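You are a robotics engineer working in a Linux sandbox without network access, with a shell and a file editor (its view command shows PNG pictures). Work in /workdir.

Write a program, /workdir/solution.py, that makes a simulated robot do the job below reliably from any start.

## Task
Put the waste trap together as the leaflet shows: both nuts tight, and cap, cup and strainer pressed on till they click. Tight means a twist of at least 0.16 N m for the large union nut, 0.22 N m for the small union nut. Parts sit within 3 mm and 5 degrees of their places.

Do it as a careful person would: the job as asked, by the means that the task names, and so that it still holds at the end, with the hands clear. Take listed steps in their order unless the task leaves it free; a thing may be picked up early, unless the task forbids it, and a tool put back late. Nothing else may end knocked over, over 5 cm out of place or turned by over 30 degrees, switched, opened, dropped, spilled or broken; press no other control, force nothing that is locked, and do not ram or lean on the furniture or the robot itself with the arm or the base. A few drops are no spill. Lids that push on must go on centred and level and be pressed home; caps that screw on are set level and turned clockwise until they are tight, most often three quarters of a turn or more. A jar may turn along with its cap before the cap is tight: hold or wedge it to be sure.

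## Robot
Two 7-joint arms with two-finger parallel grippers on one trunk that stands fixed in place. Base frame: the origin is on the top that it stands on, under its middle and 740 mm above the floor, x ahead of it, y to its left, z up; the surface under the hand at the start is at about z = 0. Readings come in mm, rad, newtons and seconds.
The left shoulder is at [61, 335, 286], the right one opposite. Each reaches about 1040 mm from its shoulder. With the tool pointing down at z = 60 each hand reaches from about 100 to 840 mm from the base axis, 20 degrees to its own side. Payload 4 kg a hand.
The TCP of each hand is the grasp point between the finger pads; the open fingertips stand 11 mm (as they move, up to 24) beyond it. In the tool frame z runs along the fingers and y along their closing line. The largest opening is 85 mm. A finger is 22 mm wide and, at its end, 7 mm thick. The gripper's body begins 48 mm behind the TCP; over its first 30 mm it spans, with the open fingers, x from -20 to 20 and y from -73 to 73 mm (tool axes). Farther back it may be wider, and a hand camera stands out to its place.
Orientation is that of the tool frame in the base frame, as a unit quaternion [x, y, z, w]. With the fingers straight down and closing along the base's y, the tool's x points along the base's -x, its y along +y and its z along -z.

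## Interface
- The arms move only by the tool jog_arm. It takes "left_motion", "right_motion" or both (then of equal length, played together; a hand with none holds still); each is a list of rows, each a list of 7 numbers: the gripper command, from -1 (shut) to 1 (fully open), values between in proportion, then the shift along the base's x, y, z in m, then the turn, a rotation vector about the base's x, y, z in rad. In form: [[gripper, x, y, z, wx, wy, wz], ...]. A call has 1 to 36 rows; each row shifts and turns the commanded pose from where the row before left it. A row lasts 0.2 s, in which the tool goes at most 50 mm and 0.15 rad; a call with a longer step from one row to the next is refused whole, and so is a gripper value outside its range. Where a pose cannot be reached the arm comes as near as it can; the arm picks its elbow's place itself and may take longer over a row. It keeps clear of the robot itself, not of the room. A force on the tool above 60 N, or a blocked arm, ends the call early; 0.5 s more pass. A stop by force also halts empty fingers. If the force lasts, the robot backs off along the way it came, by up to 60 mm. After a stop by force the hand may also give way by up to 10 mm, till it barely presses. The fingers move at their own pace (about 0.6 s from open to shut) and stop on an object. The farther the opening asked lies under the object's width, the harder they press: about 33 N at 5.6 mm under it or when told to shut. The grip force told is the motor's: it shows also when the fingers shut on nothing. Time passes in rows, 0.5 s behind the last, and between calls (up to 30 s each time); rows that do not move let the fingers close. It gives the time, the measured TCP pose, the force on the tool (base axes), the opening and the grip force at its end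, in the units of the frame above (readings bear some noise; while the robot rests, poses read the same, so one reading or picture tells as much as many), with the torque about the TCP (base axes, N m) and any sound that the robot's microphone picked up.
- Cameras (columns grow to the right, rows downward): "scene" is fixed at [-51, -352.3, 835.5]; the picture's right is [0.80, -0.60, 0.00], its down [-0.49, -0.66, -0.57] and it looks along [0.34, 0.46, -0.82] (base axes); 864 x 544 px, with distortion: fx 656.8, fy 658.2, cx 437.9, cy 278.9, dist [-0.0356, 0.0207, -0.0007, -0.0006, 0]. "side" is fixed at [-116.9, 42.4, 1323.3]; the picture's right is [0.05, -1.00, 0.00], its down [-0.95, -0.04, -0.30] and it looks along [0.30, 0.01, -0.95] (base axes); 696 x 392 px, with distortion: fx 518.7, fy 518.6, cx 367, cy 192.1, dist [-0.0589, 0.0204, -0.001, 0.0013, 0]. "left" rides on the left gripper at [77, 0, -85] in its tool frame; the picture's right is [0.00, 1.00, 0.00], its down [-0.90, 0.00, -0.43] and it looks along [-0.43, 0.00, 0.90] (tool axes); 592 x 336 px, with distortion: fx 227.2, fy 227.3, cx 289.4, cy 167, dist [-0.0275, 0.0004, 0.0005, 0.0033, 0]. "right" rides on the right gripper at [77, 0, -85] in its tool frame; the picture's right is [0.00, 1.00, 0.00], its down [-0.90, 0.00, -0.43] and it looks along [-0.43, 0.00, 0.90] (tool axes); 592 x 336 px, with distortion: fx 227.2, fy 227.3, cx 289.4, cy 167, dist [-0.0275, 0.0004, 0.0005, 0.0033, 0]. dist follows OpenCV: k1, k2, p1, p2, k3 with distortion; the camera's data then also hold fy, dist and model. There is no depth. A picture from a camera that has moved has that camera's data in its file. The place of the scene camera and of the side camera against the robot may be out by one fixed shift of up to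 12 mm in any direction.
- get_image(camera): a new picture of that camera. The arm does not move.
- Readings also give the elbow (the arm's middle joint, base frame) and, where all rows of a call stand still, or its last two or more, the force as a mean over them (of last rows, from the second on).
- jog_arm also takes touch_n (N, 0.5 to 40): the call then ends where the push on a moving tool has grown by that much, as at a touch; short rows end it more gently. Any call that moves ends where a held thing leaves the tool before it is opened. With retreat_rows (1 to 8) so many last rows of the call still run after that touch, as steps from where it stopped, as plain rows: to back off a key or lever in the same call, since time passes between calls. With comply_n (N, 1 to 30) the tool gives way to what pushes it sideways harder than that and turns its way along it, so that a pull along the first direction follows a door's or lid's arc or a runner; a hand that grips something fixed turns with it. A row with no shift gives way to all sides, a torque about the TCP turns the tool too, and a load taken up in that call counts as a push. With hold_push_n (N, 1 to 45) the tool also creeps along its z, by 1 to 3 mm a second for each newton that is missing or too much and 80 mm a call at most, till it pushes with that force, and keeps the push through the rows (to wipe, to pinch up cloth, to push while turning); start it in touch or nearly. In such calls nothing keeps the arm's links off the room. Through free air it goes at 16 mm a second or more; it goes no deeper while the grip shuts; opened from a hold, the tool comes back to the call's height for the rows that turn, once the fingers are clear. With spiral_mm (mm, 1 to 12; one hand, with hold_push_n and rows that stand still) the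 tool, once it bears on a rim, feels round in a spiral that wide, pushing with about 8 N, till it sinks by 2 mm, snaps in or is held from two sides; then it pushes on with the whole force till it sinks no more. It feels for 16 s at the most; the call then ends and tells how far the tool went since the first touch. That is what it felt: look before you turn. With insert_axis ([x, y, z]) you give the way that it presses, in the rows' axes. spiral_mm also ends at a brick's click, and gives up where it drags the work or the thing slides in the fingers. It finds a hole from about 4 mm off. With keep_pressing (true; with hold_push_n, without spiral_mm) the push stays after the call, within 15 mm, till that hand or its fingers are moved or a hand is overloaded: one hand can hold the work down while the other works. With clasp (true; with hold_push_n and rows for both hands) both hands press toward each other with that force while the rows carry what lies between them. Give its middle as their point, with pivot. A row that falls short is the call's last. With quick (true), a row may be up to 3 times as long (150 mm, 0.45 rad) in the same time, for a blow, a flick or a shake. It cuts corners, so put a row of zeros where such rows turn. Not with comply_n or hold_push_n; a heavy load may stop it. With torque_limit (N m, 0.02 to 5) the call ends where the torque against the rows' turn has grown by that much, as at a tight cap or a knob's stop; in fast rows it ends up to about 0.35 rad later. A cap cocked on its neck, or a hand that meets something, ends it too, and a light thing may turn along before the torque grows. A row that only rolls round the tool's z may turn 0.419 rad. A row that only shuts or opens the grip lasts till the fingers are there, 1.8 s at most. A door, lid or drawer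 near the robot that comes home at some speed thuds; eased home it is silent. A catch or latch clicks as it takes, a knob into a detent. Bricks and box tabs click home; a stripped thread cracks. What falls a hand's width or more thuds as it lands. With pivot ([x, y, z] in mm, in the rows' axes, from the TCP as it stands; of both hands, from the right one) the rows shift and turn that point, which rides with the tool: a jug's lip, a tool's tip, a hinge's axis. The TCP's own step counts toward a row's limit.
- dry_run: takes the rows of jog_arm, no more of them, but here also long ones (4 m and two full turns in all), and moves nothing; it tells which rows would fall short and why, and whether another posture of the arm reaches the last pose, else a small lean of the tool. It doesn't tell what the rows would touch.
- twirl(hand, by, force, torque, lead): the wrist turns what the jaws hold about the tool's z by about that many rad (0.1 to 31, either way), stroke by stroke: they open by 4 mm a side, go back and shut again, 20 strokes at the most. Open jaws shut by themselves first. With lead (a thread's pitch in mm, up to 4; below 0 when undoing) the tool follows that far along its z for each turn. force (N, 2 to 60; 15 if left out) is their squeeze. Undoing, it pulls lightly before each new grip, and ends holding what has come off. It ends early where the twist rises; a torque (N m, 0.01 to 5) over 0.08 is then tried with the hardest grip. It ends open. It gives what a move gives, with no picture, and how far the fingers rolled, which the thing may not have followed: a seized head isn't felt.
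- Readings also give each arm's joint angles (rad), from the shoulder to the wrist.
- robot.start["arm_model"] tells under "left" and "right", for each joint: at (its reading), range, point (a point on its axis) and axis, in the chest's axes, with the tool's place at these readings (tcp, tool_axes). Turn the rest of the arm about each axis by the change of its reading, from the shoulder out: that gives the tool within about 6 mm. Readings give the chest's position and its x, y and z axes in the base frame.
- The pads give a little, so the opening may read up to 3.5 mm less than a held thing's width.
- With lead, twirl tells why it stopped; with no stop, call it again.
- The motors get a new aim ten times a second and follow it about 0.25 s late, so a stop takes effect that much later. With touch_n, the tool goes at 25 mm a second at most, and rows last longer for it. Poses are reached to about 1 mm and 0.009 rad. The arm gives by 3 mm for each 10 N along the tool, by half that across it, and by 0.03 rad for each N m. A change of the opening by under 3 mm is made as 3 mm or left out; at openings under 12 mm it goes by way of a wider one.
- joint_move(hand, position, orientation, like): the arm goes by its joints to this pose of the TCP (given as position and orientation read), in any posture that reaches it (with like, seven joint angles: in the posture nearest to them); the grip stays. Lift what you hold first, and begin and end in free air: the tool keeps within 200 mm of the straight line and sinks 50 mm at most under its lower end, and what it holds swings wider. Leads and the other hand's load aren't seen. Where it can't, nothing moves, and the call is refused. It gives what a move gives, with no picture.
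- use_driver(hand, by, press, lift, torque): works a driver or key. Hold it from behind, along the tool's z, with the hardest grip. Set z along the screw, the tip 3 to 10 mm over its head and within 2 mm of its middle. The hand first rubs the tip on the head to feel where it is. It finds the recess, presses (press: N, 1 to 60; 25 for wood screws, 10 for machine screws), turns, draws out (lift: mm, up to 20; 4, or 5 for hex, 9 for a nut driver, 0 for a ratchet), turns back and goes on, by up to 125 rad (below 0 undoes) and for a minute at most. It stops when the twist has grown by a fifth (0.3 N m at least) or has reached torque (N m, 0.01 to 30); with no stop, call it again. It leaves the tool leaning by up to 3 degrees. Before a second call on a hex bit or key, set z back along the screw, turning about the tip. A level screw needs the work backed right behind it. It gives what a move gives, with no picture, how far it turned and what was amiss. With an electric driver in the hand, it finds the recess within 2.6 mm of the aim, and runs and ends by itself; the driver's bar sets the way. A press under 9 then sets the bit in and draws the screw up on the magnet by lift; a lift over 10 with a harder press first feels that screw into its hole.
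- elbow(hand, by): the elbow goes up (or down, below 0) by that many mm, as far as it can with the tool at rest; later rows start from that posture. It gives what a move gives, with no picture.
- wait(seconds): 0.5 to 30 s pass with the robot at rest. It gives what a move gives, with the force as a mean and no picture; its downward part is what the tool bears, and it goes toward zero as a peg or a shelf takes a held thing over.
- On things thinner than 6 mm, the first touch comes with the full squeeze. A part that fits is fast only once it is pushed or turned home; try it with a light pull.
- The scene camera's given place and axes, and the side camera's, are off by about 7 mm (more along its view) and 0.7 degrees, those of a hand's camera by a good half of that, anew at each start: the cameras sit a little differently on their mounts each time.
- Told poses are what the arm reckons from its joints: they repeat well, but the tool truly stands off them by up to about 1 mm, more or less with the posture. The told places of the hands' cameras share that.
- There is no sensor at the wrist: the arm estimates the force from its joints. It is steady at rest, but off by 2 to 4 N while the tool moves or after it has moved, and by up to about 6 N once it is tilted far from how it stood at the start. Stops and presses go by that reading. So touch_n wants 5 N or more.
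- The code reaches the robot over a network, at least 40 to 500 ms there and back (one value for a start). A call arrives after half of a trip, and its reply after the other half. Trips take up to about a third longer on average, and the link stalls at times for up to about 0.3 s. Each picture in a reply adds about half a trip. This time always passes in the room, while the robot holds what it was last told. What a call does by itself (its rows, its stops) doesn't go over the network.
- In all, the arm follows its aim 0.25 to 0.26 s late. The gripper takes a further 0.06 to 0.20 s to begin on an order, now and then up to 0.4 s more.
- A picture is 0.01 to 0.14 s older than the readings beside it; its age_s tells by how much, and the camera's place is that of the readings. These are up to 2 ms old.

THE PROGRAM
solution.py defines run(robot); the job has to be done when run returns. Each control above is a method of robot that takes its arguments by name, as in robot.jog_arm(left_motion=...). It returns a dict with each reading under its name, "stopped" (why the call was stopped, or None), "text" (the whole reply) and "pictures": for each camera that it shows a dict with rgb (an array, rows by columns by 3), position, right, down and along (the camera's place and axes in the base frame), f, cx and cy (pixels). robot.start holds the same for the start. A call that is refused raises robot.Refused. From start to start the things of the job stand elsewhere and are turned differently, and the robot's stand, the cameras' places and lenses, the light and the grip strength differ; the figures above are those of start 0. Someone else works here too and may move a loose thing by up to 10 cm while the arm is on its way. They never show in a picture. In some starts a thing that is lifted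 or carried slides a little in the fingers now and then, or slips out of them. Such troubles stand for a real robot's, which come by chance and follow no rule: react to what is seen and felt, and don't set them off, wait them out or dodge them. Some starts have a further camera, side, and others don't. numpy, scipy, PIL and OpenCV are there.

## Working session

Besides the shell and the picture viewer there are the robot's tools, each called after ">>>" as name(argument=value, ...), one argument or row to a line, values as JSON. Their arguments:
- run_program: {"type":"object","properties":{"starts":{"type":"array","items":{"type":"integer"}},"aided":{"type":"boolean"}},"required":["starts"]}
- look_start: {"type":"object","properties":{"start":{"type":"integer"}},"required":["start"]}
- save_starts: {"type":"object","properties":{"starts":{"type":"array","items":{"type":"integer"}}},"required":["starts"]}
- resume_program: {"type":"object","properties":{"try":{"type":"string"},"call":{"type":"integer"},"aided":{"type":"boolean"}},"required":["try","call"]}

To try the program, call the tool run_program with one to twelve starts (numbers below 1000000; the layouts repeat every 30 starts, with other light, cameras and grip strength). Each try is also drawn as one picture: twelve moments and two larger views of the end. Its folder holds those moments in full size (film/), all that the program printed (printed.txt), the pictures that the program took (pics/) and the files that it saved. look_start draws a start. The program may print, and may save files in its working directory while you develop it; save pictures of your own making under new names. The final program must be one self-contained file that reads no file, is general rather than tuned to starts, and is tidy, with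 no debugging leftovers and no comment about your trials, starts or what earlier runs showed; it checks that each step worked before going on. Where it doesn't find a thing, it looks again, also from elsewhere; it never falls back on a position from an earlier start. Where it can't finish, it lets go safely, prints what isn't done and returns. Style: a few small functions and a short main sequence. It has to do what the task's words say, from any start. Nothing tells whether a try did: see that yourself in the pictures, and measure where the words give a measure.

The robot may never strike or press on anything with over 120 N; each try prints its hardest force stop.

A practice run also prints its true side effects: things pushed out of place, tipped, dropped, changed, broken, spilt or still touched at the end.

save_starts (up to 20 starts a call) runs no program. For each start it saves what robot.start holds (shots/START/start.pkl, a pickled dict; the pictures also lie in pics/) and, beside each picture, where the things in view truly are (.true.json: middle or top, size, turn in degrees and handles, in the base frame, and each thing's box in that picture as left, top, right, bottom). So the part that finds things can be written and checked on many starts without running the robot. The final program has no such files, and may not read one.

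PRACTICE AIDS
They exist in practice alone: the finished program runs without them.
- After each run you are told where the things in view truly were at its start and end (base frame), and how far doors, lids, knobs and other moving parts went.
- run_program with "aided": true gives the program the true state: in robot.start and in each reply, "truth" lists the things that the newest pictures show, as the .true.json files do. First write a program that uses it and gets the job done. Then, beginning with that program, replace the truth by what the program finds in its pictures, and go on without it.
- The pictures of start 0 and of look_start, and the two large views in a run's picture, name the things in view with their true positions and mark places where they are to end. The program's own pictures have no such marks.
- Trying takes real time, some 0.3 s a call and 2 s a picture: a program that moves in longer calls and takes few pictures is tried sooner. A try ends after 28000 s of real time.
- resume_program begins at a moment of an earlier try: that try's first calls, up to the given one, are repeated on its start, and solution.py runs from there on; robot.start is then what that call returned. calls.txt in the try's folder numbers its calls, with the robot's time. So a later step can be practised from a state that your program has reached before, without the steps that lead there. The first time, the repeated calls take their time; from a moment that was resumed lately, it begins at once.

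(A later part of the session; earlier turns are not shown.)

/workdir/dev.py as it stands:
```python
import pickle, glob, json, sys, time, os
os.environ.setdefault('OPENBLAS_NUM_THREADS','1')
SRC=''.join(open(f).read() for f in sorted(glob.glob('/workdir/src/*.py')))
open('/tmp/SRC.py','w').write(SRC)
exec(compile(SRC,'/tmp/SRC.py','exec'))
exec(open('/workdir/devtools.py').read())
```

```bash
cd /workdir; ls; wc -l src/*.py; cat solution.py; cat src/a_geometry.py src/b_things.py
```

```text
__pycache__
bench.py
col.py
dev.py
devtools.py
dims.py
ed.py
hooks.py
kin.py
lg
lgp
lib0.py
lib1.py
lib2.py
m1.py
m2.py
m3.py
meas.py
parts.pkl
pics
q.py
queue.txt
runs
scene.pkl
shots
show.py
solution.py
src
start0
t1.py
t2.py
t3.py
t4.py
t5.py
truth0.json
v
vw.py
wrapper.py
  207 src/a_geometry.py
  145 src/b_things.py
  310 src/c_vision.py
  155 src/d_arm.py
  166 src/e_scene.py
  103 src/f_plan.py
  240 src/g_job.py
 1326 total
exec(open('/workdir/dev.py').read().replace("/tmp/SRC.py","SRC.py"))
exec(open('/workdir/hooks.py').read())
TRIES=5
"""Assembles the waste trap with two arms, guided by the hand cameras.

Lengths are in mm, angles in rad and forces in N, in the robot's base frame.
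"""
from collections import namedtuple
from functools import cached_property, lru_cache

import cv2
import numpy as np
from scipy import ndimage
from scipy.spatial.transform import Rotation, Slerp

X, Y, Z = np.eye(3)
DOWN = np.diag([-1.0, 1.0, -1.0])
RANDOM = np.random.default_rng(0)


# ---------------------------------------------------------------- geometry

def turn(vector):
    return Rotation.from_rotvec(vector).as_matrix()


def norm(vectors):
    return np.sqrt(np.einsum('...i,...i', vectors, vectors))


def unit(vectors):
    return vectors / np.maximum(norm(vectors), 1e-9)[..., None]


def wrap(angle):
    return (angle + np.pi) % (2 * np.pi) - np.pi


def angle_between(a, b):
    return np.arctan2(norm(np.cross(a, b)), (a * b).sum(-1))


def swing(a, b):
    """The rotation vector that takes direction a to direction b the shortest way."""
    return unit(np.cross(a, b) + 1e-7 * X) * angle_between(a, b)[..., None]


def lattice(*axes):
    return np.stack(np.meshgrid(*axes, indexing='ij'), -1).reshape(-1, len(axes))


def lookup(image, column, row, border=cv2.BORDER_REPLICATE):
    """The image's values at any array of fractional pixel positions."""
    count, width = column.size, 1024
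    maps = np.zeros((2, (count // width + 1) * width), np.float32)
    maps[0, :count], maps[1, :count] = column.ravel(), row.ravel()
    values = cv2.remap(image, *maps.reshape(2, -1, width), cv2.INTER_LINEAR, borderMode=border)
    return values.reshape(-1, *image.shape[2:])[:count].reshape(column.shape + image.shape[2:])


class Round:
    """A solid of revolution about z, from its closed (radius, height) profile."""
    CELL, MARGIN = 0.25, 10

    def __init__(self, profile):
        self.profile = np.array(profile, float)
        self.profile[:, 1] -= self.profile[:, 1].max() / 2
        self.radius, self.half = self.profile.max(0)
        self.reach = np.hypot(self.radius, self.half)
        self.limit = np.array([self.radius, self.half]) + self.MARGIN
        heights = np.arange(-self.limit[1], self.limit[1] + 0.1, self.CELL)
        cells = lattice(heights, np.arange(0, self.limit[0] + 0.1, self.CELL))[:, ::-1]
        gap, inside = np.full(len(cells), 1e3), np.zeros(len(cells), bool)
        for a, b in zip(self.profile, np.roll(self.profile, -1, 0)):
            share = np.clip((cells - a) @ (b - a) / ((b - a) @ (b - a)), 0, 1)
            if a[0] or b[0]:
                gap = np.minimum(gap, norm(cells - a - share[:, None] * (b - a)))
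            if a[1] != b[1]:
                crossing = a[0] + (cells[:, 1] - a[1]) * (b[0] - a[0]) / (b[1] - a[1])
                inside ^= ((a[1] > cells[:, 1]) != (b[1] > cells[:, 1])) & (crossing > cells[:, 0])
        self.table = np.where(inside, -gap, gap).reshape(len(heights), -1).astype(np.float32)

    def distance(self, points):
        r, z = np.hypot(points[..., 0], points[..., 1]), points[..., 2]
        beyond = np.hypot(np.maximum(r - self.limit[0], 0), np.maximum(abs(z) - self.limit[1], 0))
        return lookup(self.table, r / self.CELL, (z + self.limit[1]) / self.CELL) + beyond

    def outline(self, eye):
        """Points and tangents of the rims and of the silhouette seen from the eye."""
        points, tangents = [], []
        range_, bearing = np.hypot(*eye[:2]), np.arctan2(eye[1], eye[0])
        for (r, z), (r2, z2) in zip(self.profile, np.roll(self.profile, -1, 0)):
            if r > 0:
                angles = np.linspace(0, 2 * np.pi, int(2 * r) + 6, endpoint=False)
                radial = np.c_[np.cos(angles), np.sin(angles), 0 * angles]
                points.append(r * radial + z * Z)
                tangents.append(radial[:, [1, 0, 2]] * [-1, 1, 0])
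            cosine = (r + (r2 - r) * (eye[2] - z) / (z2 - z)) / range_ if abs(z2 - z) > 2.5 else 2
            for angle in (bearing + np.arccos(cosine) * np.array([-1, 1]) if abs(cosine) < 1 else ()):
                radial = np.array([np.cos(angle), np.sin(angle), 0])
                line, steps = line_points(r * radial + z * Z, r2 * radial + z2 * Z, 2.5)
                points.append(line)
                tangents.append(steps)
        return np.vstack(points), np.vstack(tangents)


def line_points(a, b, spacing):
    count = max(1, int(norm(b - a) / spacing))
    return a + (np.arange(count)[:, None] + 0.5) / count * (b - a), np.tile(unit(b - a), (count, 1))


class Box:
    def __init__(self, *size):
        self.half = np.array(size) / 2
        self.reach = norm(self.half)
        self.corners = lattice([-1, 1], [-1, 1], [-1, 1]) * self.half

    def distance(self, points):
        excess = abs(points) - self.half
        return norm(np.maximum(excess, 0)) + np.minimum(np.maximum(np.maximum(excess[..., 0], excess[..., 1]), excess[..., 2]), 0)

    def outline(self, eye):
        lines = [line_points(self.corners[i], self.corners[i | bit], 6)
                 for i in range(8) for bit in (1, 2, 4) if not i & bit]
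        return [np.vstack(column) for column in zip(*lines)]

    def surface(self):
        spacing = np.clip(self.half.min(), 6, 16)
        points = lattice(*[np.linspace(-half, half, int(2 * half / spacing) + 2) for half in self.half])
        return points[self.distance(points) > -0.01]


class Body:
    """Solids, each with its offset and rotation, placed together in the room."""

    def __init__(self, solids, centre=(0, 0, 0), rotation=np.eye(3), seen=None):
        self.solids, self.centre, self.rotation = solids, np.array(centre, float), rotation
        self.seen = seen or len(solids)

    @property
    def axis(self):
        return self.rotation[:, 2]

    def at(self, centre, rotation):
        return Body(self.solids, centre, rotation, self.seen)

    def moved(self, shift, rotation_vector=(0, 0, 0)):
        return self.at(self.centre + shift, turn(rotation_vector) @ self.rotation)

    def point(self, local):
        return self.centre + np.asarray(local, float) @ self.rotation.T

    def placed(self):
        return [(shape, self.point(offset), self.rotation @ axes) for shape, offset, axes in self.solids]

    def distance(self, points):
        return np.min([shape.distance((points - centre) @ axes) for shape, centre, axes in self.placed()], 0)

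    def outline(self, eye):
        """The outline of the solids whose edges are worth matching in a picture."""
        pieces = [(*shape.outline((eye - centre) @ axes), centre, axes)
                  for shape, centre, axes in self.placed()[:self.seen]]
        return (np.vstack([points @ axes.T + centre for points, _, centre, axes in pieces]),
                np.vstack([tangents @ axes.T for _, tangents, _, axes in pieces]))


def solid(shape, offset=(0, 0, 0), rotation_vector=(0, 0, 0)):
    return shape, np.array(offset, float), turn(rotation_vector)


def rod(radius, length):
    return Round([(0, 0), (radius, 0), (radius, length), (0, length)])


def tube(inner, outer, length):
    return Round([(inner, 0), (outer, 0), (outer, length), (inner, length)])


def hidden(eye, points, bodies):
    """Which points the bodies hide from the eye."""
    rays, lengths = unit(eye - points), norm(eye - points)
    result = np.zeros(len(points), bool)
    for shape, centre, axes in (each for body in bodies for each in body.placed()):
        middle = ((centre - points) * rays).sum(1)
        chord = shape.reach ** 2 - norm(centre - points) ** 2 + middle ** 2
        half = np.sqrt(np.maximum(chord, 0))
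        near, far = np.maximum(middle - half, 0), np.minimum(middle + half, lengths)
        i = np.flatnonzero((far > near) & ~result)
        if len(i):
            steps = near[i, None] + (far - near)[i, None] * np.linspace(0, 1, 48) ** 1.5
            samples = ((points[i] - centre) @ axes)[:, None] + steps[..., None] * (rays[i] @ axes)[:, None]
            result[i] = shape.distance(samples).min(1) < -0.2
    return result


def gaps(points, bodies):
    """For each solid of the bodies, how near the points come to it; only roughly where that is far."""
    def gap(shape, centre, axes):
        rough = shape.distance((points[::23] - centre) @ axes).min()
        return rough if rough > 60 else shape.distance((points - centre) @ axes).min()

    return np.array([gap(*each) for body in bodies for each in body.placed()])


def template_of(body, outer, low, high, margin, count):
    """Points inside the body and in a shell round its outer form, with weights that compare the two."""
    points = RANDOM.uniform(low, high, (40000, 3))
    gap = outer.distance(points)
    inside, shell = points[body.distance(points) < -0.3][:count], points[(gap > margin) & (gap < 2 * margin)][:count]
    return np.vstack([inside, shell]), np.r_[np.full(len(inside), 1 / len(inside)), np.full(len(shell), -1 / len(shell))]


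# ---------------------------------------------------------------- the things of the job

LEVELS = np.array([0, 8, 16])  # the table, the board, and the trap's plate or the gasket's pedestal
LEAN = np.radians(63)
FURNITURE = Body([solid(Box(2000, 3000, 100), (0, 0, -50)), solid(Box(220, 110, 900), (-20, 0, 450)),
                  solid(Box(120, 120, 360), (60, 335, 180)), solid(Box(120, 120, 360), (60, -335, 180))])
BOARD = Body([solid(Box(260, 560, 8), (0, 0, 4)), solid(rod(27, 8), (-40, 235, 12)),
              solid(rod(11, 16), (70, 160, 16)), solid(tube(11, 14, 12), (70, -160, 14))], seen=1)
LEAFLET = Body([solid(Box(297, 420, 4), (69, 0, 133), -LEAN * Y),
                solid(Box(180, 420, 8), (96, 0, 0))], seen=1)
TRAP = Body([
    solid(tube(16.3, 21, 25), (0, 0, 100.5)),
    solid(tube(10.7, 15.7, 25), (100, 0, 100.5)),
    solid(rod(16.1, 36), (0, 44, 71), np.pi / 2 * X),
    solid(Box(200, 120, 8), (45, 0, 12)),
    solid(Round([(0, 0), (32, 0), (32, 68), (25.8, 74), (20, 72), (0, 72)]), (0, 0, 52)),
    solid(rod(12.5, 84), (70, 0, 60), np.pi / 2 * Y),
    solid(rod(15, 34), (100, 0, 71))], seen=5)


def fingertip(opening):
    """How far the fingertips stand beyond the TCP."""
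    return np.sqrt(57.15 ** 2 - (opening / 2 - 5.3) ** 2) - 32.4


def gripper(opening):
    """The solids of the hand in its tool frame: two pads, the links behind them and the body."""
    def link(a, b, width, thickness):
        (y, z), (dy, dz) = np.add(a, b) / 2, np.subtract(b, a)
        return [solid(Box(width, thickness, np.hypot(dy, dz)), (0, side * y, z), -side * np.arctan2(dy, dz) * X)
                for side in (1, -1)]

    face, tip = opening / 2, fingertip(opening)
    knuckle = np.array([face + 7.5, tip - 44.5])
    crank = np.arctan2(knuckle[1] + 77.5, knuckle[0] - 13.2) - 0.99
    driver = (30.6 + 31.7 * np.cos(crank), -83.5 + 31.7 * np.sin(crank))
    return (link((face + 3.6, tip - 37.5), (face + 3.6, tip), 22, 7.2)
            + link((face + 11, tip - 46), (face + 9, tip - 18), 24, 12)
            + link((13.2, -77.5), knuckle + unit(knuckle - [13.2, -77.5]) * 5, 39, 12)
            + link(knuckle, knuckle + [22, -8], 28, 14)
            + link(driver, knuckle + [18, -6.5], 28, 12)
            + link((30.6, -83.5), driver, 28, 14)
            + [solid(Box(44, 60, 40), (0, 0, -83)), solid(Box(90, 84, 100), (-10, 0, -133))])


CAMERA = np.array([77, 0, -85])
CAMERA_AND_WRIST = [solid(Box(36, 28, 31), (80, 0, -104)), solid(Box(60, 94, 30), (55, 0, -153)),
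                    solid(Box(96, 96, 180), (0, 0, -270))]


@lru_cache
def hand_points(opening):
    """Points all over the hand, in its tool frame."""
    return np.vstack([shape.surface() @ axes.T + offset for shape, offset, axes in gripper(opening) + CAMERA_AND_WRIST])


Grip = namedtuple('Grip', 'height width beyond aside pitches')


def across(height, width, beyond):
    """A grip across the part at a height above its lower end, with the fingertips that far beyond."""
    return Grip(height, width, beyond, (0, 0, 0), np.radians(range(-150, 151, 15)))


def by_wall(height, width, radius, corner=False):
    """A grip on a ring's wall, which leaves it round. Of a small ring's bore, only a finger's corner takes up room."""
    return Grip(height, width, 0, (11 * corner, radius, 0), [np.pi / 4 * corner])


class Part:
    """A round part.

    seat: where its centre ends, along the trap and above the table.
    push: the opening at which the fingertips bear on it, and the height at which they do.
    travel: how far it goes from where it is set on to its seat.
    """

    def __init__(self, name, profile, seat, grip, push=None, travel=0, colour='neutral'):
        self.name, self.colour, self.grip, self.push, self.travel = name, colour, grip, push, travel
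        self.seat = np.array([seat[0], 0, seat[1]])
        self.shape = Round(profile)
        self.model = Body([solid(self.shape)])
        outer = cv2.convexHull(np.float32(profile + [(0, z) for _, z in profile]))[:, 0]
        extent = np.full(3, self.shape.reach + 8)
        self.template = template_of(self.model, Round(outer), -extent, extent, 4, 80)
        self.inside = self.template[0][self.template[1] > 0]
        self.looks = np.array([self.look(slant) for slant in np.linspace(0.02, np.pi - 0.02, 25)], np.float32)
        self.reversible = len(profile) == 4

    def look(self, slant):
        """Points and tangents of the outline that shows from that angle to the axis."""
        eye = 250 * np.array([np.sin(slant), 0, np.cos(slant)])
        points, tangents = self.model.outline(eye)
        length = np.cumsum(norm(np.cross(tangents, unit(eye))) * ~hidden(eye, points, [self.model]))
        chosen = np.searchsorted(length, (np.arange(60) + 0.5) / 60 * length[-1])
        return np.vstack([points[chosen], points[chosen] + 0.5 * tangents[chosen]])

    def at(self, centre, axis=Z):
        return self.model.at(centre, turn(swing(Z, axis)))

    def ways(self, axis):
        """The ways round in which it can lie along a line."""
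        return [axis] if self.reversible else [axis, -axis]

    def depth(self, axes):
        """How far the lowest point lies under the centre."""
        upright = np.asarray(axes)[..., 2:]
        radii, heights = self.shape.profile.T
        return (radii * np.sqrt(np.maximum(1 - upright ** 2, 0)) - heights * upright).max(-1)

    def settled(self, body):
        """The measured pose, set exactly on end where the part stands level on a known surface."""
        axis = -body.axis if self.reversible and body.axis[2] < 0 else body.axis
        misses = LEVELS + self.shape.half - body.centre[2]
        if abs(axis[2]) > 0.993 and abs(misses).min() < 3:
            return self.at(body.centre + misses[abs(misses).argmin()] * Z, np.sign(axis[2]) * Z)
        return self.at(body.centre, axis)


HOSE = Part('hose tail', [(6, 0), (10.5, 0), (10.5, 56), (9, 57), (9, 78), (6, 78)],
            (100, 127), across(45, 21, 14), (0, 78))
PIPE = Part('tail pipe', [(14, 0), (16, 0), (16, 85), (14, 85)],
            (0, 130.5), across(50, 32, 14), (23, 85))
RED = Part('small sealing ring', [(11, 0), (15, 0), (15, 9), (11, 9)],
           (100, 117.5), by_wall(4, 5, 12.5, corner=True), (24, 9), 53, 'red')
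BLUE = Part('large sealing ring', [(16.5, 0), (20.5, 0), (20.5, 9), (16.5, 9)],
            (0, 117.5), by_wall(4, 8.2, 16.4), (35, 9), 60, 'blue')
LARGE_NUT = Part('large union nut', [(21.5, 0), (25.7, 0), (25.7, 27), (16.7, 27), (16.7, 23), (21.5, 23)],
                 (0, 113), across(19, 52.8, 9), travel=5.5)
SMALL_NUT = Part('small union nut', [(16, 0), (20.3, 0), (20.3, 27), (11.2, 27), (11.2, 23), (16, 23)],
                 (100, 112), across(19, 41.6, 9), travel=6.5)
CAP = Part('blanking cap', [(9.4, 0), (13, 0), (13, 18), (0, 18), (0, 15), (9.4, 15)],
           (100, 160), across(12, 26, 6), (0, 18), travel=1)
CUP = Part('waste cup', [(16.3, 0), (19.6, 0), (19.6, 18), (29, 28), (29, 45), (22, 45), (22, 48), (20, 48), (20, 28),
                         (14, 22), (14, 18), (16.3, 18)],
           (0, 179), across(38, 58, 7), (47, 45), travel=1.4)
GASKET = Part('sink gasket', [(22.5, 0), (29, 0), (29, 5), (22.5, 5)],
              (0, 202.5), by_wall(2, 9, 24.3), travel=3)
STRAINER = Part('sink strainer', [(17, 0), (18.5, 0), (18.5, 16), (30, 16), (30, 18), (4, 18), (4, 22), (7.4, 22), (7.4, 38),
                                  (0, 38), (0, 16), (17, 16)],
                (0, 209), across(29, 14.8, 9), (0, 38), travel=1)
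PARTS = HOSE, PIPE, RED, BLUE, LARGE_NUT, SMALL_NUT, CAP, CUP, GASKET, STRAINER
NUTS, RINGS, CLICKING = (LARGE_NUT, SMALL_NUT), (RED, BLUE, GASKET), (CAP, CUP, STRAINER)
```

```bash
cd /workdir; cat src/c_vision.py src/d_arm.py
```

```text
# ---------------------------------------------------------------- seeing

STANDING = np.eye(6)[[0, 1, 5]]  # the shifts and the turn that are open to a thing that stands level


def ramp(values, low, high):
    return np.clip((values - low) / (high - low), 0, 1)


class View:
    """An undistorted picture of a hand camera, with the hand as it stood."""

    def __init__(self, picture, mount, hand):
        self.mount, self.hand = mount, hand
        self.lens = np.array([[picture['f'], 0, picture['cx']], [0, picture.get('fy', picture['f']), picture['cy']], [0, 0, 1]])
        self.told_eye = np.array(picture['position'], float)
        self.told_axes = Rotation.from_matrix(np.array([picture[k] for k in ('right', 'down', 'along')]).T).as_matrix()
        self.size = picture['rgb'].shape[1::-1]
        maps = cv2.initUndistortRectifyMap(self.lens, np.array(picture.get('dist', [0.0] * 5)), None, self.lens, self.size, cv2.CV_32F)
        self.rgb = cv2.remap(picture['rgb'], *maps, cv2.INTER_CUBIC, borderMode=cv2.BORDER_REPLICATE)
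        self.smooth = cv2.GaussianBlur(self.rgb.astype(np.float32), (0, 0), 0.7)

    @property
    def eye(self):
        return self.told_eye + self.told_axes @ self.mount[:3]

    @property
    def axes(self):
        return self.told_axes @ turn(self.mount[3:])

    def project(self, points):
        rays = (points - self.eye) @ (self.axes @ self.lens.T)
        return rays[..., :2] / np.maximum(rays[..., 2:], 1e-3)

    def shows(self, points, bodies):
        pixels = self.project(points)
        result = ((pixels > 4) & (pixels < np.subtract(self.size, 5))).all(1)
        result[result] = ~hidden(self.eye, points[result], [self.hand, *bodies])
        return result

    def colour(self, name):
        """How surely each pixel is of that colour, from 0 to 1."""
        logs = np.log(self.smooth + 8)
        red, blue = logs[..., 0] - logs[..., 1] - 0.04, logs[..., 2] - logs[..., 1] + 0.10
        if name == 'green':
            return ramp(-red - 0.3 * blue, 0.09, 0.19) * ramp(blue, 0.2, 0.1)
        if name == 'blue':
            return ramp(blue - red, 0.45, 0.9)
        if name == 'red':
            return ramp(red + 0.5 * blue, 0.3, 0.6)
        return ramp(0.47 * red + 0.88 * blue, -0.17, -0.09) * ramp(abs(red), 0.25, 0.13)

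    @cached_property
    def grain(self):
        """Thin edges as complex numbers: the size tells how clear, the phase is twice the direction."""
        gradient = (cv2.Sobel(self.smooth, -1, 1, 0) + 1j * cv2.Sobel(self.smooth, -1, 0, 1)) / 8
        power = (abs(gradient) ** 2).sum(2)
        crest = (power / (cv2.dilate(power, np.ones((3, 3))) + 1e-3)) ** 2
        edges = (gradient ** 2).sum(2) / (power + 7 ** 2) * crest * self.clear_of([])
        return 2 * ndimage.gaussian_filter(edges, 1.2).astype(np.complex64)

    def fit(self, part, centres, axes):
        """For many poses at once, how well the part's outline runs along the picture's edges."""
        sight = unit(self.eye - centres)
        across = unit(np.cross(axes, sight) + 1e-6)
        frames = np.stack([np.cross(across, axes), across, axes], 1)
        camera = self.axes @ self.lens.T
        looks = part.looks[np.rint(angle_between(axes, sight) / np.pi * (len(part.looks) - 1)).astype(int)]
        rays = looks @ (frames @ camera).astype(np.float32) + (((centres - self.eye) @ camera).astype(np.float32))[:, None]
        pixels, onward = np.split((rays[..., 0] + 1j * rays[..., 1]) / np.maximum(rays[..., 2], 1), 2, axis=1)
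        along = (onward - pixels) ** 2
        index = np.ravel_multi_index(((pixels.imag + 0.5).astype(int), (pixels.real + 0.5).astype(int)), self.grain.shape, mode='clip')
        return -((self.grain.ravel()[index] * along.conj()).real / (abs(along) + 1e-6)).mean(1)

    def clear_of(self, bodies):
        """1 where the picture shows neither the hand nor these bodies, else 0."""
        mask = np.ones(self.size[::-1], np.float32)
        for body in (self.hand, *bodies):
            for shape, centre, axes in body.placed():
                points = shape.outline((self.eye - centre) @ axes)[0] @ axes.T + centre
                pixels = self.project(points[(points - self.eye) @ self.axes[:, 2] > 10])
                if len(pixels):
                    cv2.fillConvexPoly(mask, cv2.convexHull(pixels.astype(np.int32)), 0)
        return cv2.erode(mask, np.ones((7, 7)))


class Volume:
    """For each cell of a box, the share of the views that show a colour where the cell lies."""

    def __init__(self, views, colour, low, high, cell, known=()):
        self.low, self.cell = np.array(low, float), cell
        columns, rows, levels = np.ceil((high - self.low) / cell).astype(int)
        votes = np.zeros((levels, rows, columns, 2), np.float32)
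        for view in views:
            usable = view.clear_of(known)
            layers = np.dstack([view.colour(colour) * usable, usable]).astype(np.float32)
            for level in range(levels):
                plane = view.lens @ view.axes.T @ np.c_[cell * X, cell * Y, self.low + level * cell * Z - view.eye]
                ahead = plane[2, 0] * np.arange(columns) + plane[2, 1] * np.arange(rows)[:, None] + plane[2, 2] > 20
                votes[level] += ahead[..., None] * cv2.warpPerspective(
                    layers, plane, (columns, rows), flags=cv2.INTER_LINEAR | cv2.WARP_INVERSE_MAP)
        self.share = np.ascontiguousarray(((votes[..., 0] + 0.25) / (votes[..., 1] + 0.5)).T)

    def match(self, template, centres, rotations):
        """For each pose, how much more the colour shows inside the template than round it."""
        points, weights = template
        cells = ((centres - self.low)[:, None] + points @ rotations.transpose(0, 2, 1)) / self.cell + 0.5
        index = np.ravel_multi_index(np.moveaxis(cells.astype(int), 2, 0), self.share.shape, mode='clip')
        return self.share.ravel()[index] ** 2 @ weights


def evolve(score, spread, rounds=8, count=500):
    """Random search round zero that narrows down on the offsets that score best."""
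    mean, shape = np.zeros(len(spread)), np.diag(spread)
    for stage in np.linspace(1, 0, rounds):
        trials = mean + RANDOM.standard_normal((count, len(spread))) @ shape.T
        trials[0] = mean
        elite = trials[np.argsort(-score(trials, stage))[:count // 10]]
        shape = np.linalg.cholesky(0.8 * np.cov(elite.T) + 0.15 * shape @ shape.T)
        mean = elite.mean(0)
    return mean


class Edges:
    """The picture edges across a body's outline, and how twists of the body or of the camera shift that outline."""
    STEP = 0.5

    def __init__(self, views, body, others, twists, with_mount, reach):
        self.offsets = np.arange(-reach, reach + 0.1, self.STEP)
        slopes, gradients = zip(*[self.measure(view, body, others, twists, with_mount) for view in views])
        self.slopes, gradient = np.vstack(slopes), np.vstack(gradients)
        before, here, after = np.roll(gradient, 1, 1), gradient, np.roll(gradient, -1, 1)
        self.strength = (here >= after) & (here > before) & (abs(self.offsets) < reach)
        self.strength = self.strength * here ** 2 / (here ** 2 + 9 ** 2)
        self.places = self.offsets + np.clip((before - after) / np.minimum(before - 2 * here + after, -1e-3), -1, 1) * self.STEP / 2

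    def measure(self, view, body, others, twists, with_mount):
        points, tangents = body.outline(view.eye)
        shown = view.shows(points, [body, *others])
        points, tangents = points[shown], tangents[shown]
        pixels = view.project(points)
        normals = unit(view.project(points + 0.1 * tangents) - pixels)[:, ::-1] * [1, -1]
        flows = [twist[:3] + np.cross(twist[3:], points - body.centre) for twist in twists]
        if with_mount:
            flows += [-axis + 0 * points for axis in view.told_axes.T]
            flows += [-np.cross(axis, points - view.eye) for axis in view.axes.T]
        slopes = [((view.project(points + 1e-4 * flow) - pixels) * normals).sum(1) * 1e4 for flow in flows]
        across = pixels[:, None] + np.r_[self.offsets[0] - self.STEP, self.offsets, self.offsets[-1] + self.STEP][:, None] * normals[:, None]
        colours = lookup(view.smooth, across[..., 0], across[..., 1])
        return np.array(slopes).T, norm(colours[:, 2:] - colours[:, :-2])

    def scores(self, trials, stage):
        blur = (0.7 + 1.3 * stage) / self.STEP
        keep = slice(None, None, len(self.slopes) // 1200 + 1)
        table = ndimage.gaussian_filter1d(self.strength[keep], blur, axis=1, mode='constant')
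        columns = (trials @ self.slopes[keep].T - self.offsets[0]) / self.STEP
        return lookup(table, columns, np.broadcast_to(np.arange(len(table)), columns.shape), cv2.BORDER_CONSTANT).mean(1) * blur * 2.5

    def nearest(self, step, width=0.8):
        """For each outline point, the edge that the step puts it near and how well that edge suits."""
        suit = self.strength * np.exp(-0.5 * ((self.places - (self.slopes @ step)[:, None]) / width) ** 2)
        best = np.arange(len(suit)), suit.argmax(1)
        return self.places[best], suit[best]


def refine(views, body, twists, spread, others=(), mount=None, search=True):
    """Fits the body's outline to the views' edges. Returns the body and the share of its outline that lies on edges."""
    spread, total = np.array(spread, float), np.zeros(len(spread))
    for reach in ([14, 5, 3] if search else [3, 3]):
        edges = Edges(views, body, others, twists, mount is not None, reach)
        if len(edges.slopes) < 15:
            return body, 0
        step = np.zeros(len(spread))
        if reach > 3:
            step = evolve(lambda trials, stage: edges.scores(trials, stage) - 0.002 * norm((total + trials) / spread) ** 2,
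                          spread * (1 if reach > 5 else 0.3))
        for _ in range(6):
            places, weights = edges.nearest(step)
            weighted = edges.slopes.T * weights
            step = np.linalg.solve(weighted @ edges.slopes + np.diag(spread ** -2), weighted @ places - total / spread ** 2)
        total += step
        twist = step[:len(twists)] @ twists
        body = body.moved(twist[:3], twist[3:])
        if mount is not None:
            mount += step[len(twists):]
    return body, edges.nearest(step, 0.6)[1].mean()


def find_standing(views, model, colour, levels):
    """Finds the board, the leaflet or the trap, which stand level, by where its colour shows at some heights."""
    volume = Volume(views, colour, (40, -520, levels[0]), (700, 580, levels[-1] + 4), 4)
    model = model.at(0 * Z, np.eye(3))
    layers = [template_of(model, model, (-160, -310, level), (190, 310, level), 7, 100) for level in levels]
    template = np.vstack([points for points, _ in layers]), np.hstack([weights for _, weights in layers]) / len(levels)

    def score(poses):
        return volume.match(template, poses * [1, 1, 0], turn(poses[:, 2:] * Z))

    poses = lattice(np.arange(130, 620, 14.), np.arange(-260, 330, 14.), np.arange(-np.pi, np.pi, 0.14))
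    poses = poses[np.argsort(-np.concatenate([score(some) for some in np.array_split(poses, 30)]))[:8]]
    poses = np.array([pose + evolve(lambda trials, _: score(pose + trials), [15, 15, 0.1], 6, 300) for pose in poses])
    x, y, yaw = poses[score(poses).argmax()]
    return model.at((x, y, 0), turn(yaw * Z))


def peaks_of(volume, plan, spacing, least, count):
    peaks = np.argwhere((plan == ndimage.maximum_filter(plan, int(spacing), mode='constant', cval=np.inf)) & (plan > least))
    return volume.low[:2] + volume.cell * peaks[np.argsort(-plan[tuple(peaks.T)])[:count]]


def seeds_in(volume, part):
    """Places where the volume holds a lump of about the part's size, or the form of the standing part."""
    size = part.shape.radius / volume.cell
    mass = ndimage.gaussian_filter(ramp(volume.share[:, :, 4:], 0.7, 0.9).sum(2), 0.7 * size)
    cells, form = np.argwhere(mass > 0.03), 0 * mass
    for some in np.array_split(cells, 20):
        places = np.c_[volume.low[:2] + volume.cell * some, np.full(len(some), part.shape.half)]
        form[tuple(some.T)] = np.max([volume.match(part.template, places + level * Z, np.eye(3)[None]) for level in LEVELS], 0)
    seeds = np.vstack([peaks_of(volume, form, size, 0.25, 3), peaks_of(volume, mass, 1.5 * size, 0.15, 12)])
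    return [seed for i, seed in enumerate(seeds) if all(norm(seeds[:i] - seed) > 6)]


def guesses_at(seed, part, views, volume, levels):
    """Poses of the part near a place, with its lowest point at about those levels, that suit the views, as (score, body)."""
    def poses(values):
        axes = unit(values[:, 3:])
        return values[:, :3] + part.depth(axes)[:, None] * Z, axes

    def score(values):
        centres, axes = poses(values)
        aloft = abs(values[:, 2] - np.clip(values[:, 2], min(levels) - 1, max(levels) + 1))
        edges = np.mean([view.fit(part, centres, axes) for view in views], 0)
        return edges + 0.5 * volume.match(part.template, centres, turn(swing(Z, axes))) - 0.03 * aloft

    trials = np.c_[seed + RANDOM.normal(0, 2 + 0.15 * part.shape.reach, (2400, 2)),
                   RANDOM.choice(levels, 2400), unit(RANDOM.normal(size=(2400, 3)))]
    trials[:400, 3:] = Z + RANDOM.normal(0, 0.15, (400, 3))
    trials[:, :2] += trials[:, 3:5] * RANDOM.uniform(-0.6, 0.6, (2400, 1)) * part.shape.half
    trials, found = trials[np.argsort(-score(trials))], []
    for _ in range(3):
        best = trials[0] + evolve(lambda steps, _: score(trials[0] + steps), [4, 4, 3, 0.2, 0.2, 0.2], 7, 150)
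        trials = trials[trials[:, 3:] @ unit(best[3:]) < 0.85]
        centres, axes = poses(best[None])
        found.append((score(best[None])[0], part.at(centres[0], axes[0])))
    return found


def best_views(views, place, others, count):
    """The views that show the surroundings of a place best."""
    probes = place + lattice([-20, 20], [-20, 20], [5, 25])
    worth = [view.shows(probes, others).mean() ** 3 / norm(view.eye - place) for view in views]
    return [views[i] for i in np.argsort(worth)[::-1][:count] if worth[i] > 0]


def refine_part(views, part, body, others, spread=(2, 2, 2, 0.12, 0.12)):
    twists = np.vstack([np.eye(6)[:3], np.c_[np.zeros((2, 3)), body.rotation.T[:2]]])
    body, quality = refine(views, body, twists, spread, others)
    return body, quality * min(1, 2 * coloured(views, part, body, others))


def coloured(views, part, body, others):
    """The share of a part that shows in its colour."""
    inside, shares = body.point(part.inside), [0]
    for view in views:
        pixels = view.project(inside[view.shows(inside, others)])
        shares.extend(lookup(view.colour(part.colour), *pixels.T))
    return np.mean(shares)


def agreement(views, body, others):
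    """The share of a body's outline that lies on the views' edges, if it may shift a little."""
    return refine(views, body, np.eye(6)[:3], [1, 1, 0.5], others, search=False)[1]


def poses_near(part, place, levels, views, others):
    """Fits of the part, in whatever way it may lie there, to close views of a place, as (body, quality)."""
    volume = Volume(views, part.colour, [*place[:2] - 70, min(levels) - 10], [*place[:2] + 70, max(levels) + 100], 2.5)
    guesses = [guess for _, guess in guesses_at(place[:2], part, views, volume, levels)]
    return [refine_part(views, part, part.at(guess.centre, axis), others) for guess in guesses for axis in part.ways(guess.axis)]


def candidates_for(part, views, volume, others):
    """The likeliest poses of a part on the table, as (score, part, body)."""
    guesses = []
    for seed in seeds_in(volume, part):
        near = best_views(views, np.r_[seed, 15], others, 6)
        if len(near) > 1:
            guesses += [(*guess, near) for guess in guesses_at(seed, part, near[:4], volume, [*LEVELS, 8])]
    for score, guess, near in sorted(guesses, key=lambda each: -each[0])[:3]:
        for axis in part.ways(guess.axis):
            body, quality = refine_part(near, part, part.at(guess.centre, axis), others)
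            yield 0.5 * score + quality, part, body


def find_parts(views, parts, low, high, known, others):
    """The poses of those parts that show in a box. A second round leaves out of the pictures what the first has found."""
    found = {}
    for least in (0.75, 0.62):
        missing, bodies = [part for part in parts if part not in found], list(found.values())
        volumes = {colour: Volume(views, colour, low, high, 2.5, bodies + known * (colour == 'neutral'))
                   for colour in {part.colour for part in missing}}
        candidates = [each for part in missing for each in candidates_for(part, views, volumes[part.colour], others + bodies)]
        for score, part, body in sorted(candidates, key=lambda each: -each[0]):
            inside = body.point(part.inside)
            free = all(other.distance(inside).min() > -1 and norm(other.centre - body.centre) > 12 for other in found.values())
            if score > least and free and part not in found:
                found[part] = part.settled(body)
    return found


# ---------------------------------------------------------------- moving

class Mishap(Exception):
    """A step went wrong in a way that a fresh look and another try may mend."""


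def turns_between(first, second):
    return Rotation.from_matrix(second @ np.swapaxes(first, -1, -2)).as_rotvec()


def upright_tool(headings):
    return turn(np.multiply.outer(headings, Z)) @ DOWN


class Arm:
    """One arm. A posture is its bearing, lean, elbow bend and three wrist angles, with the elbow straight up."""
    UPPER, FORE, HAND = 420.8, 314.4, 309.4
    LOW, HIGH = np.array([[-2.4, -1.0, 0.25, -2.3, 0.3, -2.6], [2.4, 1.9, 2.5, 2.3, 1.95, 2.6]])
    FLIP = np.diag([-1.0, -1.0, 1.0])

    def __init__(self, robot, side, sign):
        self.robot, self.side, self.sign = robot, side, sign
        self.shoulder = np.array([60, 335 * sign, 286])
        self.mount = np.zeros(6)  # how the camera sits off its told place and axes
        self.held = None  # the held body, in the tool frame
        self.sounds = []
        self.note(robot.start)
        self.asked = self.opening

    def note(self, reply):
        self.position, self.force, self.joints = (
            np.array(reply[f'{self.side}_{key}'], float) for key in ('position', 'ft_force', 'joint angles'))
        self.rotation = Rotation.from_quat(reply[f'{self.side}_orientation']).as_matrix()
        self.opening, self.squeeze = reply[f'{self.side}_opening'], reply[f'{self.side}_gripper_force']
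        if reply.get('heard'):
            self.sounds.append(str(reply['heard']))
        return reply

    def load(self):
        """The held body in the room."""
        return self.held.at(self.position + self.rotation @ self.held.centre, self.rotation @ self.held.rotation)

    def points(self, opening):
        """Points all over the hand and what it holds, in the tool frame."""
        if self.held:
            return np.vstack([hand_points(round(self.opening)), self.held.outline(CAMERA)[0]])
        return hand_points(round(opening))

    def parking(self):
        return np.array([310, 540 * self.sign, 340.0]), upright_tool(self.sign * 2.2)

    def postures(self, positions, rotations):
        wrists = positions - self.HAND * rotations[..., 2] - self.shoulder
        cosines = (norm(wrists) ** 2 - self.UPPER ** 2 - self.FORE ** 2) / (2 * self.UPPER * self.FORE)
        bends = np.clip(np.arccos(np.clip(cosines, -1, 1)), self.LOW[2] - 0.02, self.HIGH[2] + 0.02)
        bearings = np.arctan2(wrists[:, 1], wrists[:, 0])
        leans = angle_between(wrists, Z) - np.arctan2(self.FORE * np.sin(bends), self.UPPER + self.FORE * np.cos(bends))
        forearms = Rotation.from_euler('ZY', np.c_[bearings, leans + bends])
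        return np.c_[bearings, leans, bends, (forearms.inv() * Rotation.from_matrix(rotations @ self.FLIP)).as_euler('ZYZ')]

    def poses(self, postures):
        uppers = Rotation.from_euler('ZY', postures[:, :2])
        forearms = uppers * Rotation.from_rotvec(postures[:, 2:3] * Y)
        rotations = (forearms * Rotation.from_euler('ZYZ', postures[:, 3:])).as_matrix() @ self.FLIP
        return self.shoulder + uppers.apply(self.UPPER * Z) + forearms.apply(self.FORE * Z) + self.HAND * rotations[..., 2], rotations

    def strain(self, positions, rotations):
        """A cost for each pose that grows near the joints' limits and is infinite beyond them."""
        postures = self.postures(positions, rotations)
        room = np.minimum(postures - self.LOW, self.HIGH - postures)
        return np.where(room.min(1) > 0, 0.6 * np.exp(-abs(room) / 0.25).sum(1), np.inf)

    def effort(self, positions, rotations):
        """About how many seconds it takes to get to each pose."""
        changes = self.postures(positions, rotations) - self.postures(self.position[None], self.rotation[None])
        return abs(changes[:, 5]) / 0.7 + norm(positions - self.position) / 200

    def jog(self, shifts, turns, **options):
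        """Plays the rows and tells whether a touch ended them."""
        rows = np.c_[np.full(len(shifts), np.clip(self.asked / 42.5 - 1, -1, 1)), np.divide(shifts, 1000), turns].tolist()
        for first in range(0, len(rows), 36):
            stopped = self.note(self.robot.jog_arm(**{f'{self.side}_motion': rows[first:first + 36]}, **options))['stopped']
            if stopped and 'left the tool' in stopped and self.held:
                self.held = None
                raise Mishap('it slipped out of the fingers')
            if stopped and 'left the tool' not in stopped and not options:
                raise Mishap(f'the {self.side} arm was stopped: {stopped}')
            if stopped:
                return True
        return False

    def shift(self, shift, turning=(0, 0, 0), step=20, **options):
        count = int(max(norm(shift) / step, norm(turning) / 0.12)) + 1
        return self.jog([np.divide(shift, count)] * count, [np.divide(turning, count)] * count, **options)

    def settle(self, position, rotation, tolerance=1):
        """Goes straight to a pose nearby and makes good what it falls short by."""
        for _ in range(4):
            shift, turning = position - self.position, turns_between(self.rotation, rotation)
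            if norm(shift * [1, 1, 0.4]) > tolerance or norm(turning) > 0.012:
                self.shift(shift * (1 if norm(shift) > 2 else 0.7), turning)
        if norm(position - self.position) > 3:
            raise Mishap(f'the {self.side} arm fell short of its goal')

    def grip(self, opening):
        self.asked = opening
        self.shift(0 * Z)

    def route(self, position, rotation, height, bulge):
        """Poses that go straight up to a height, across by the joints and bulging away from the trunk, and straight down."""
        def riser(foot, turned):
            return self.postures(np.linspace(foot, [*foot[:2], height], 12), np.tile(turned, (12, 1, 1)))

        up, down = riser(self.position, self.rotation), riser(position, rotation)[::-1]
        up[:, 5] = self.sign * self.joints[6] + wrap(up[:, 5] - self.sign * self.joints[6])
        positions, rotations = self.poses(np.vstack([up, np.linspace(up[-1], down[0], 30), down]))
        positions[12:-12, 0] += bulge * np.sqrt(np.linspace(0, 2, 30) * np.linspace(2, 0, 30))
        return positions, rotations

    def travel(self, position, rotation, bodies, opening=None):
        """Goes to a pose over the bodies, as low as clears them well."""
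        self.asked = self.asked if opening is None else opening
        points, best, most = self.points(max(self.opening, self.asked)), None, 0
        for bulge, lift in lattice([0, 50, 100], np.arange(0, 330, 30)):
            positions, rotations = self.route(position, rotation, max(self.position[2], position[2]) + lift, bulge)
            room = min(gaps(p + points @ r.T, bodies).min() for p, r in zip(positions[13:-13], rotations[13:-13]))
            if room > most + 2:
                best, most = (np.vstack([self.position, positions]), np.vstack([[self.rotation], rotations])), room
            if most > 18:
                break
        if best is None:
            raise Mishap(f'the {self.side} arm finds no clear way')
        self.follow(*best)

    def follow(self, positions, rotations):
        """Follows closely spaced poses, easing in and out."""
        efforts = np.maximum(norm(np.diff(positions, axis=0)) / 40, norm(turns_between(rotations[:-1], rotations[1:])) / 0.14)
        times = np.r_[0, np.cumsum(efforts + 1e-6)]
        paces = np.r_[0, 0.4, np.ones(int(times[-1])), 0.6, 0.2]
        moments = np.minimum(np.cumsum(paces) / paces.sum(), 1) * times[-1]
        places = np.transpose([np.interp(moments, times, column) for column in positions.T])
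        turned = Slerp(times, Rotation.from_matrix(rotations))(moments).as_matrix()
        self.jog(np.diff(places, axis=0), turns_between(turned[:-1], turned[1:]))

    def unfold(self, position, rotation):
        """Goes by the joints into the posture with the elbow straight up."""
        angles = self.postures(position[None], rotation[None])[0] * [-self.sign, 1, 1, self.sign, 1, self.sign]
        self.note(self.robot.joint_move(hand=self.side, position=position.tolist(), like=np.insert(angles, 2, 0).tolist(),
                                        orientation=Rotation.from_matrix(rotation).as_quat().tolist()))

    def look(self):
        picture = self.robot.get_image(camera=self.side)['pictures'][self.side]
        return View(picture, self.mount, Body(gripper(self.opening), self.position, self.rotation))
```

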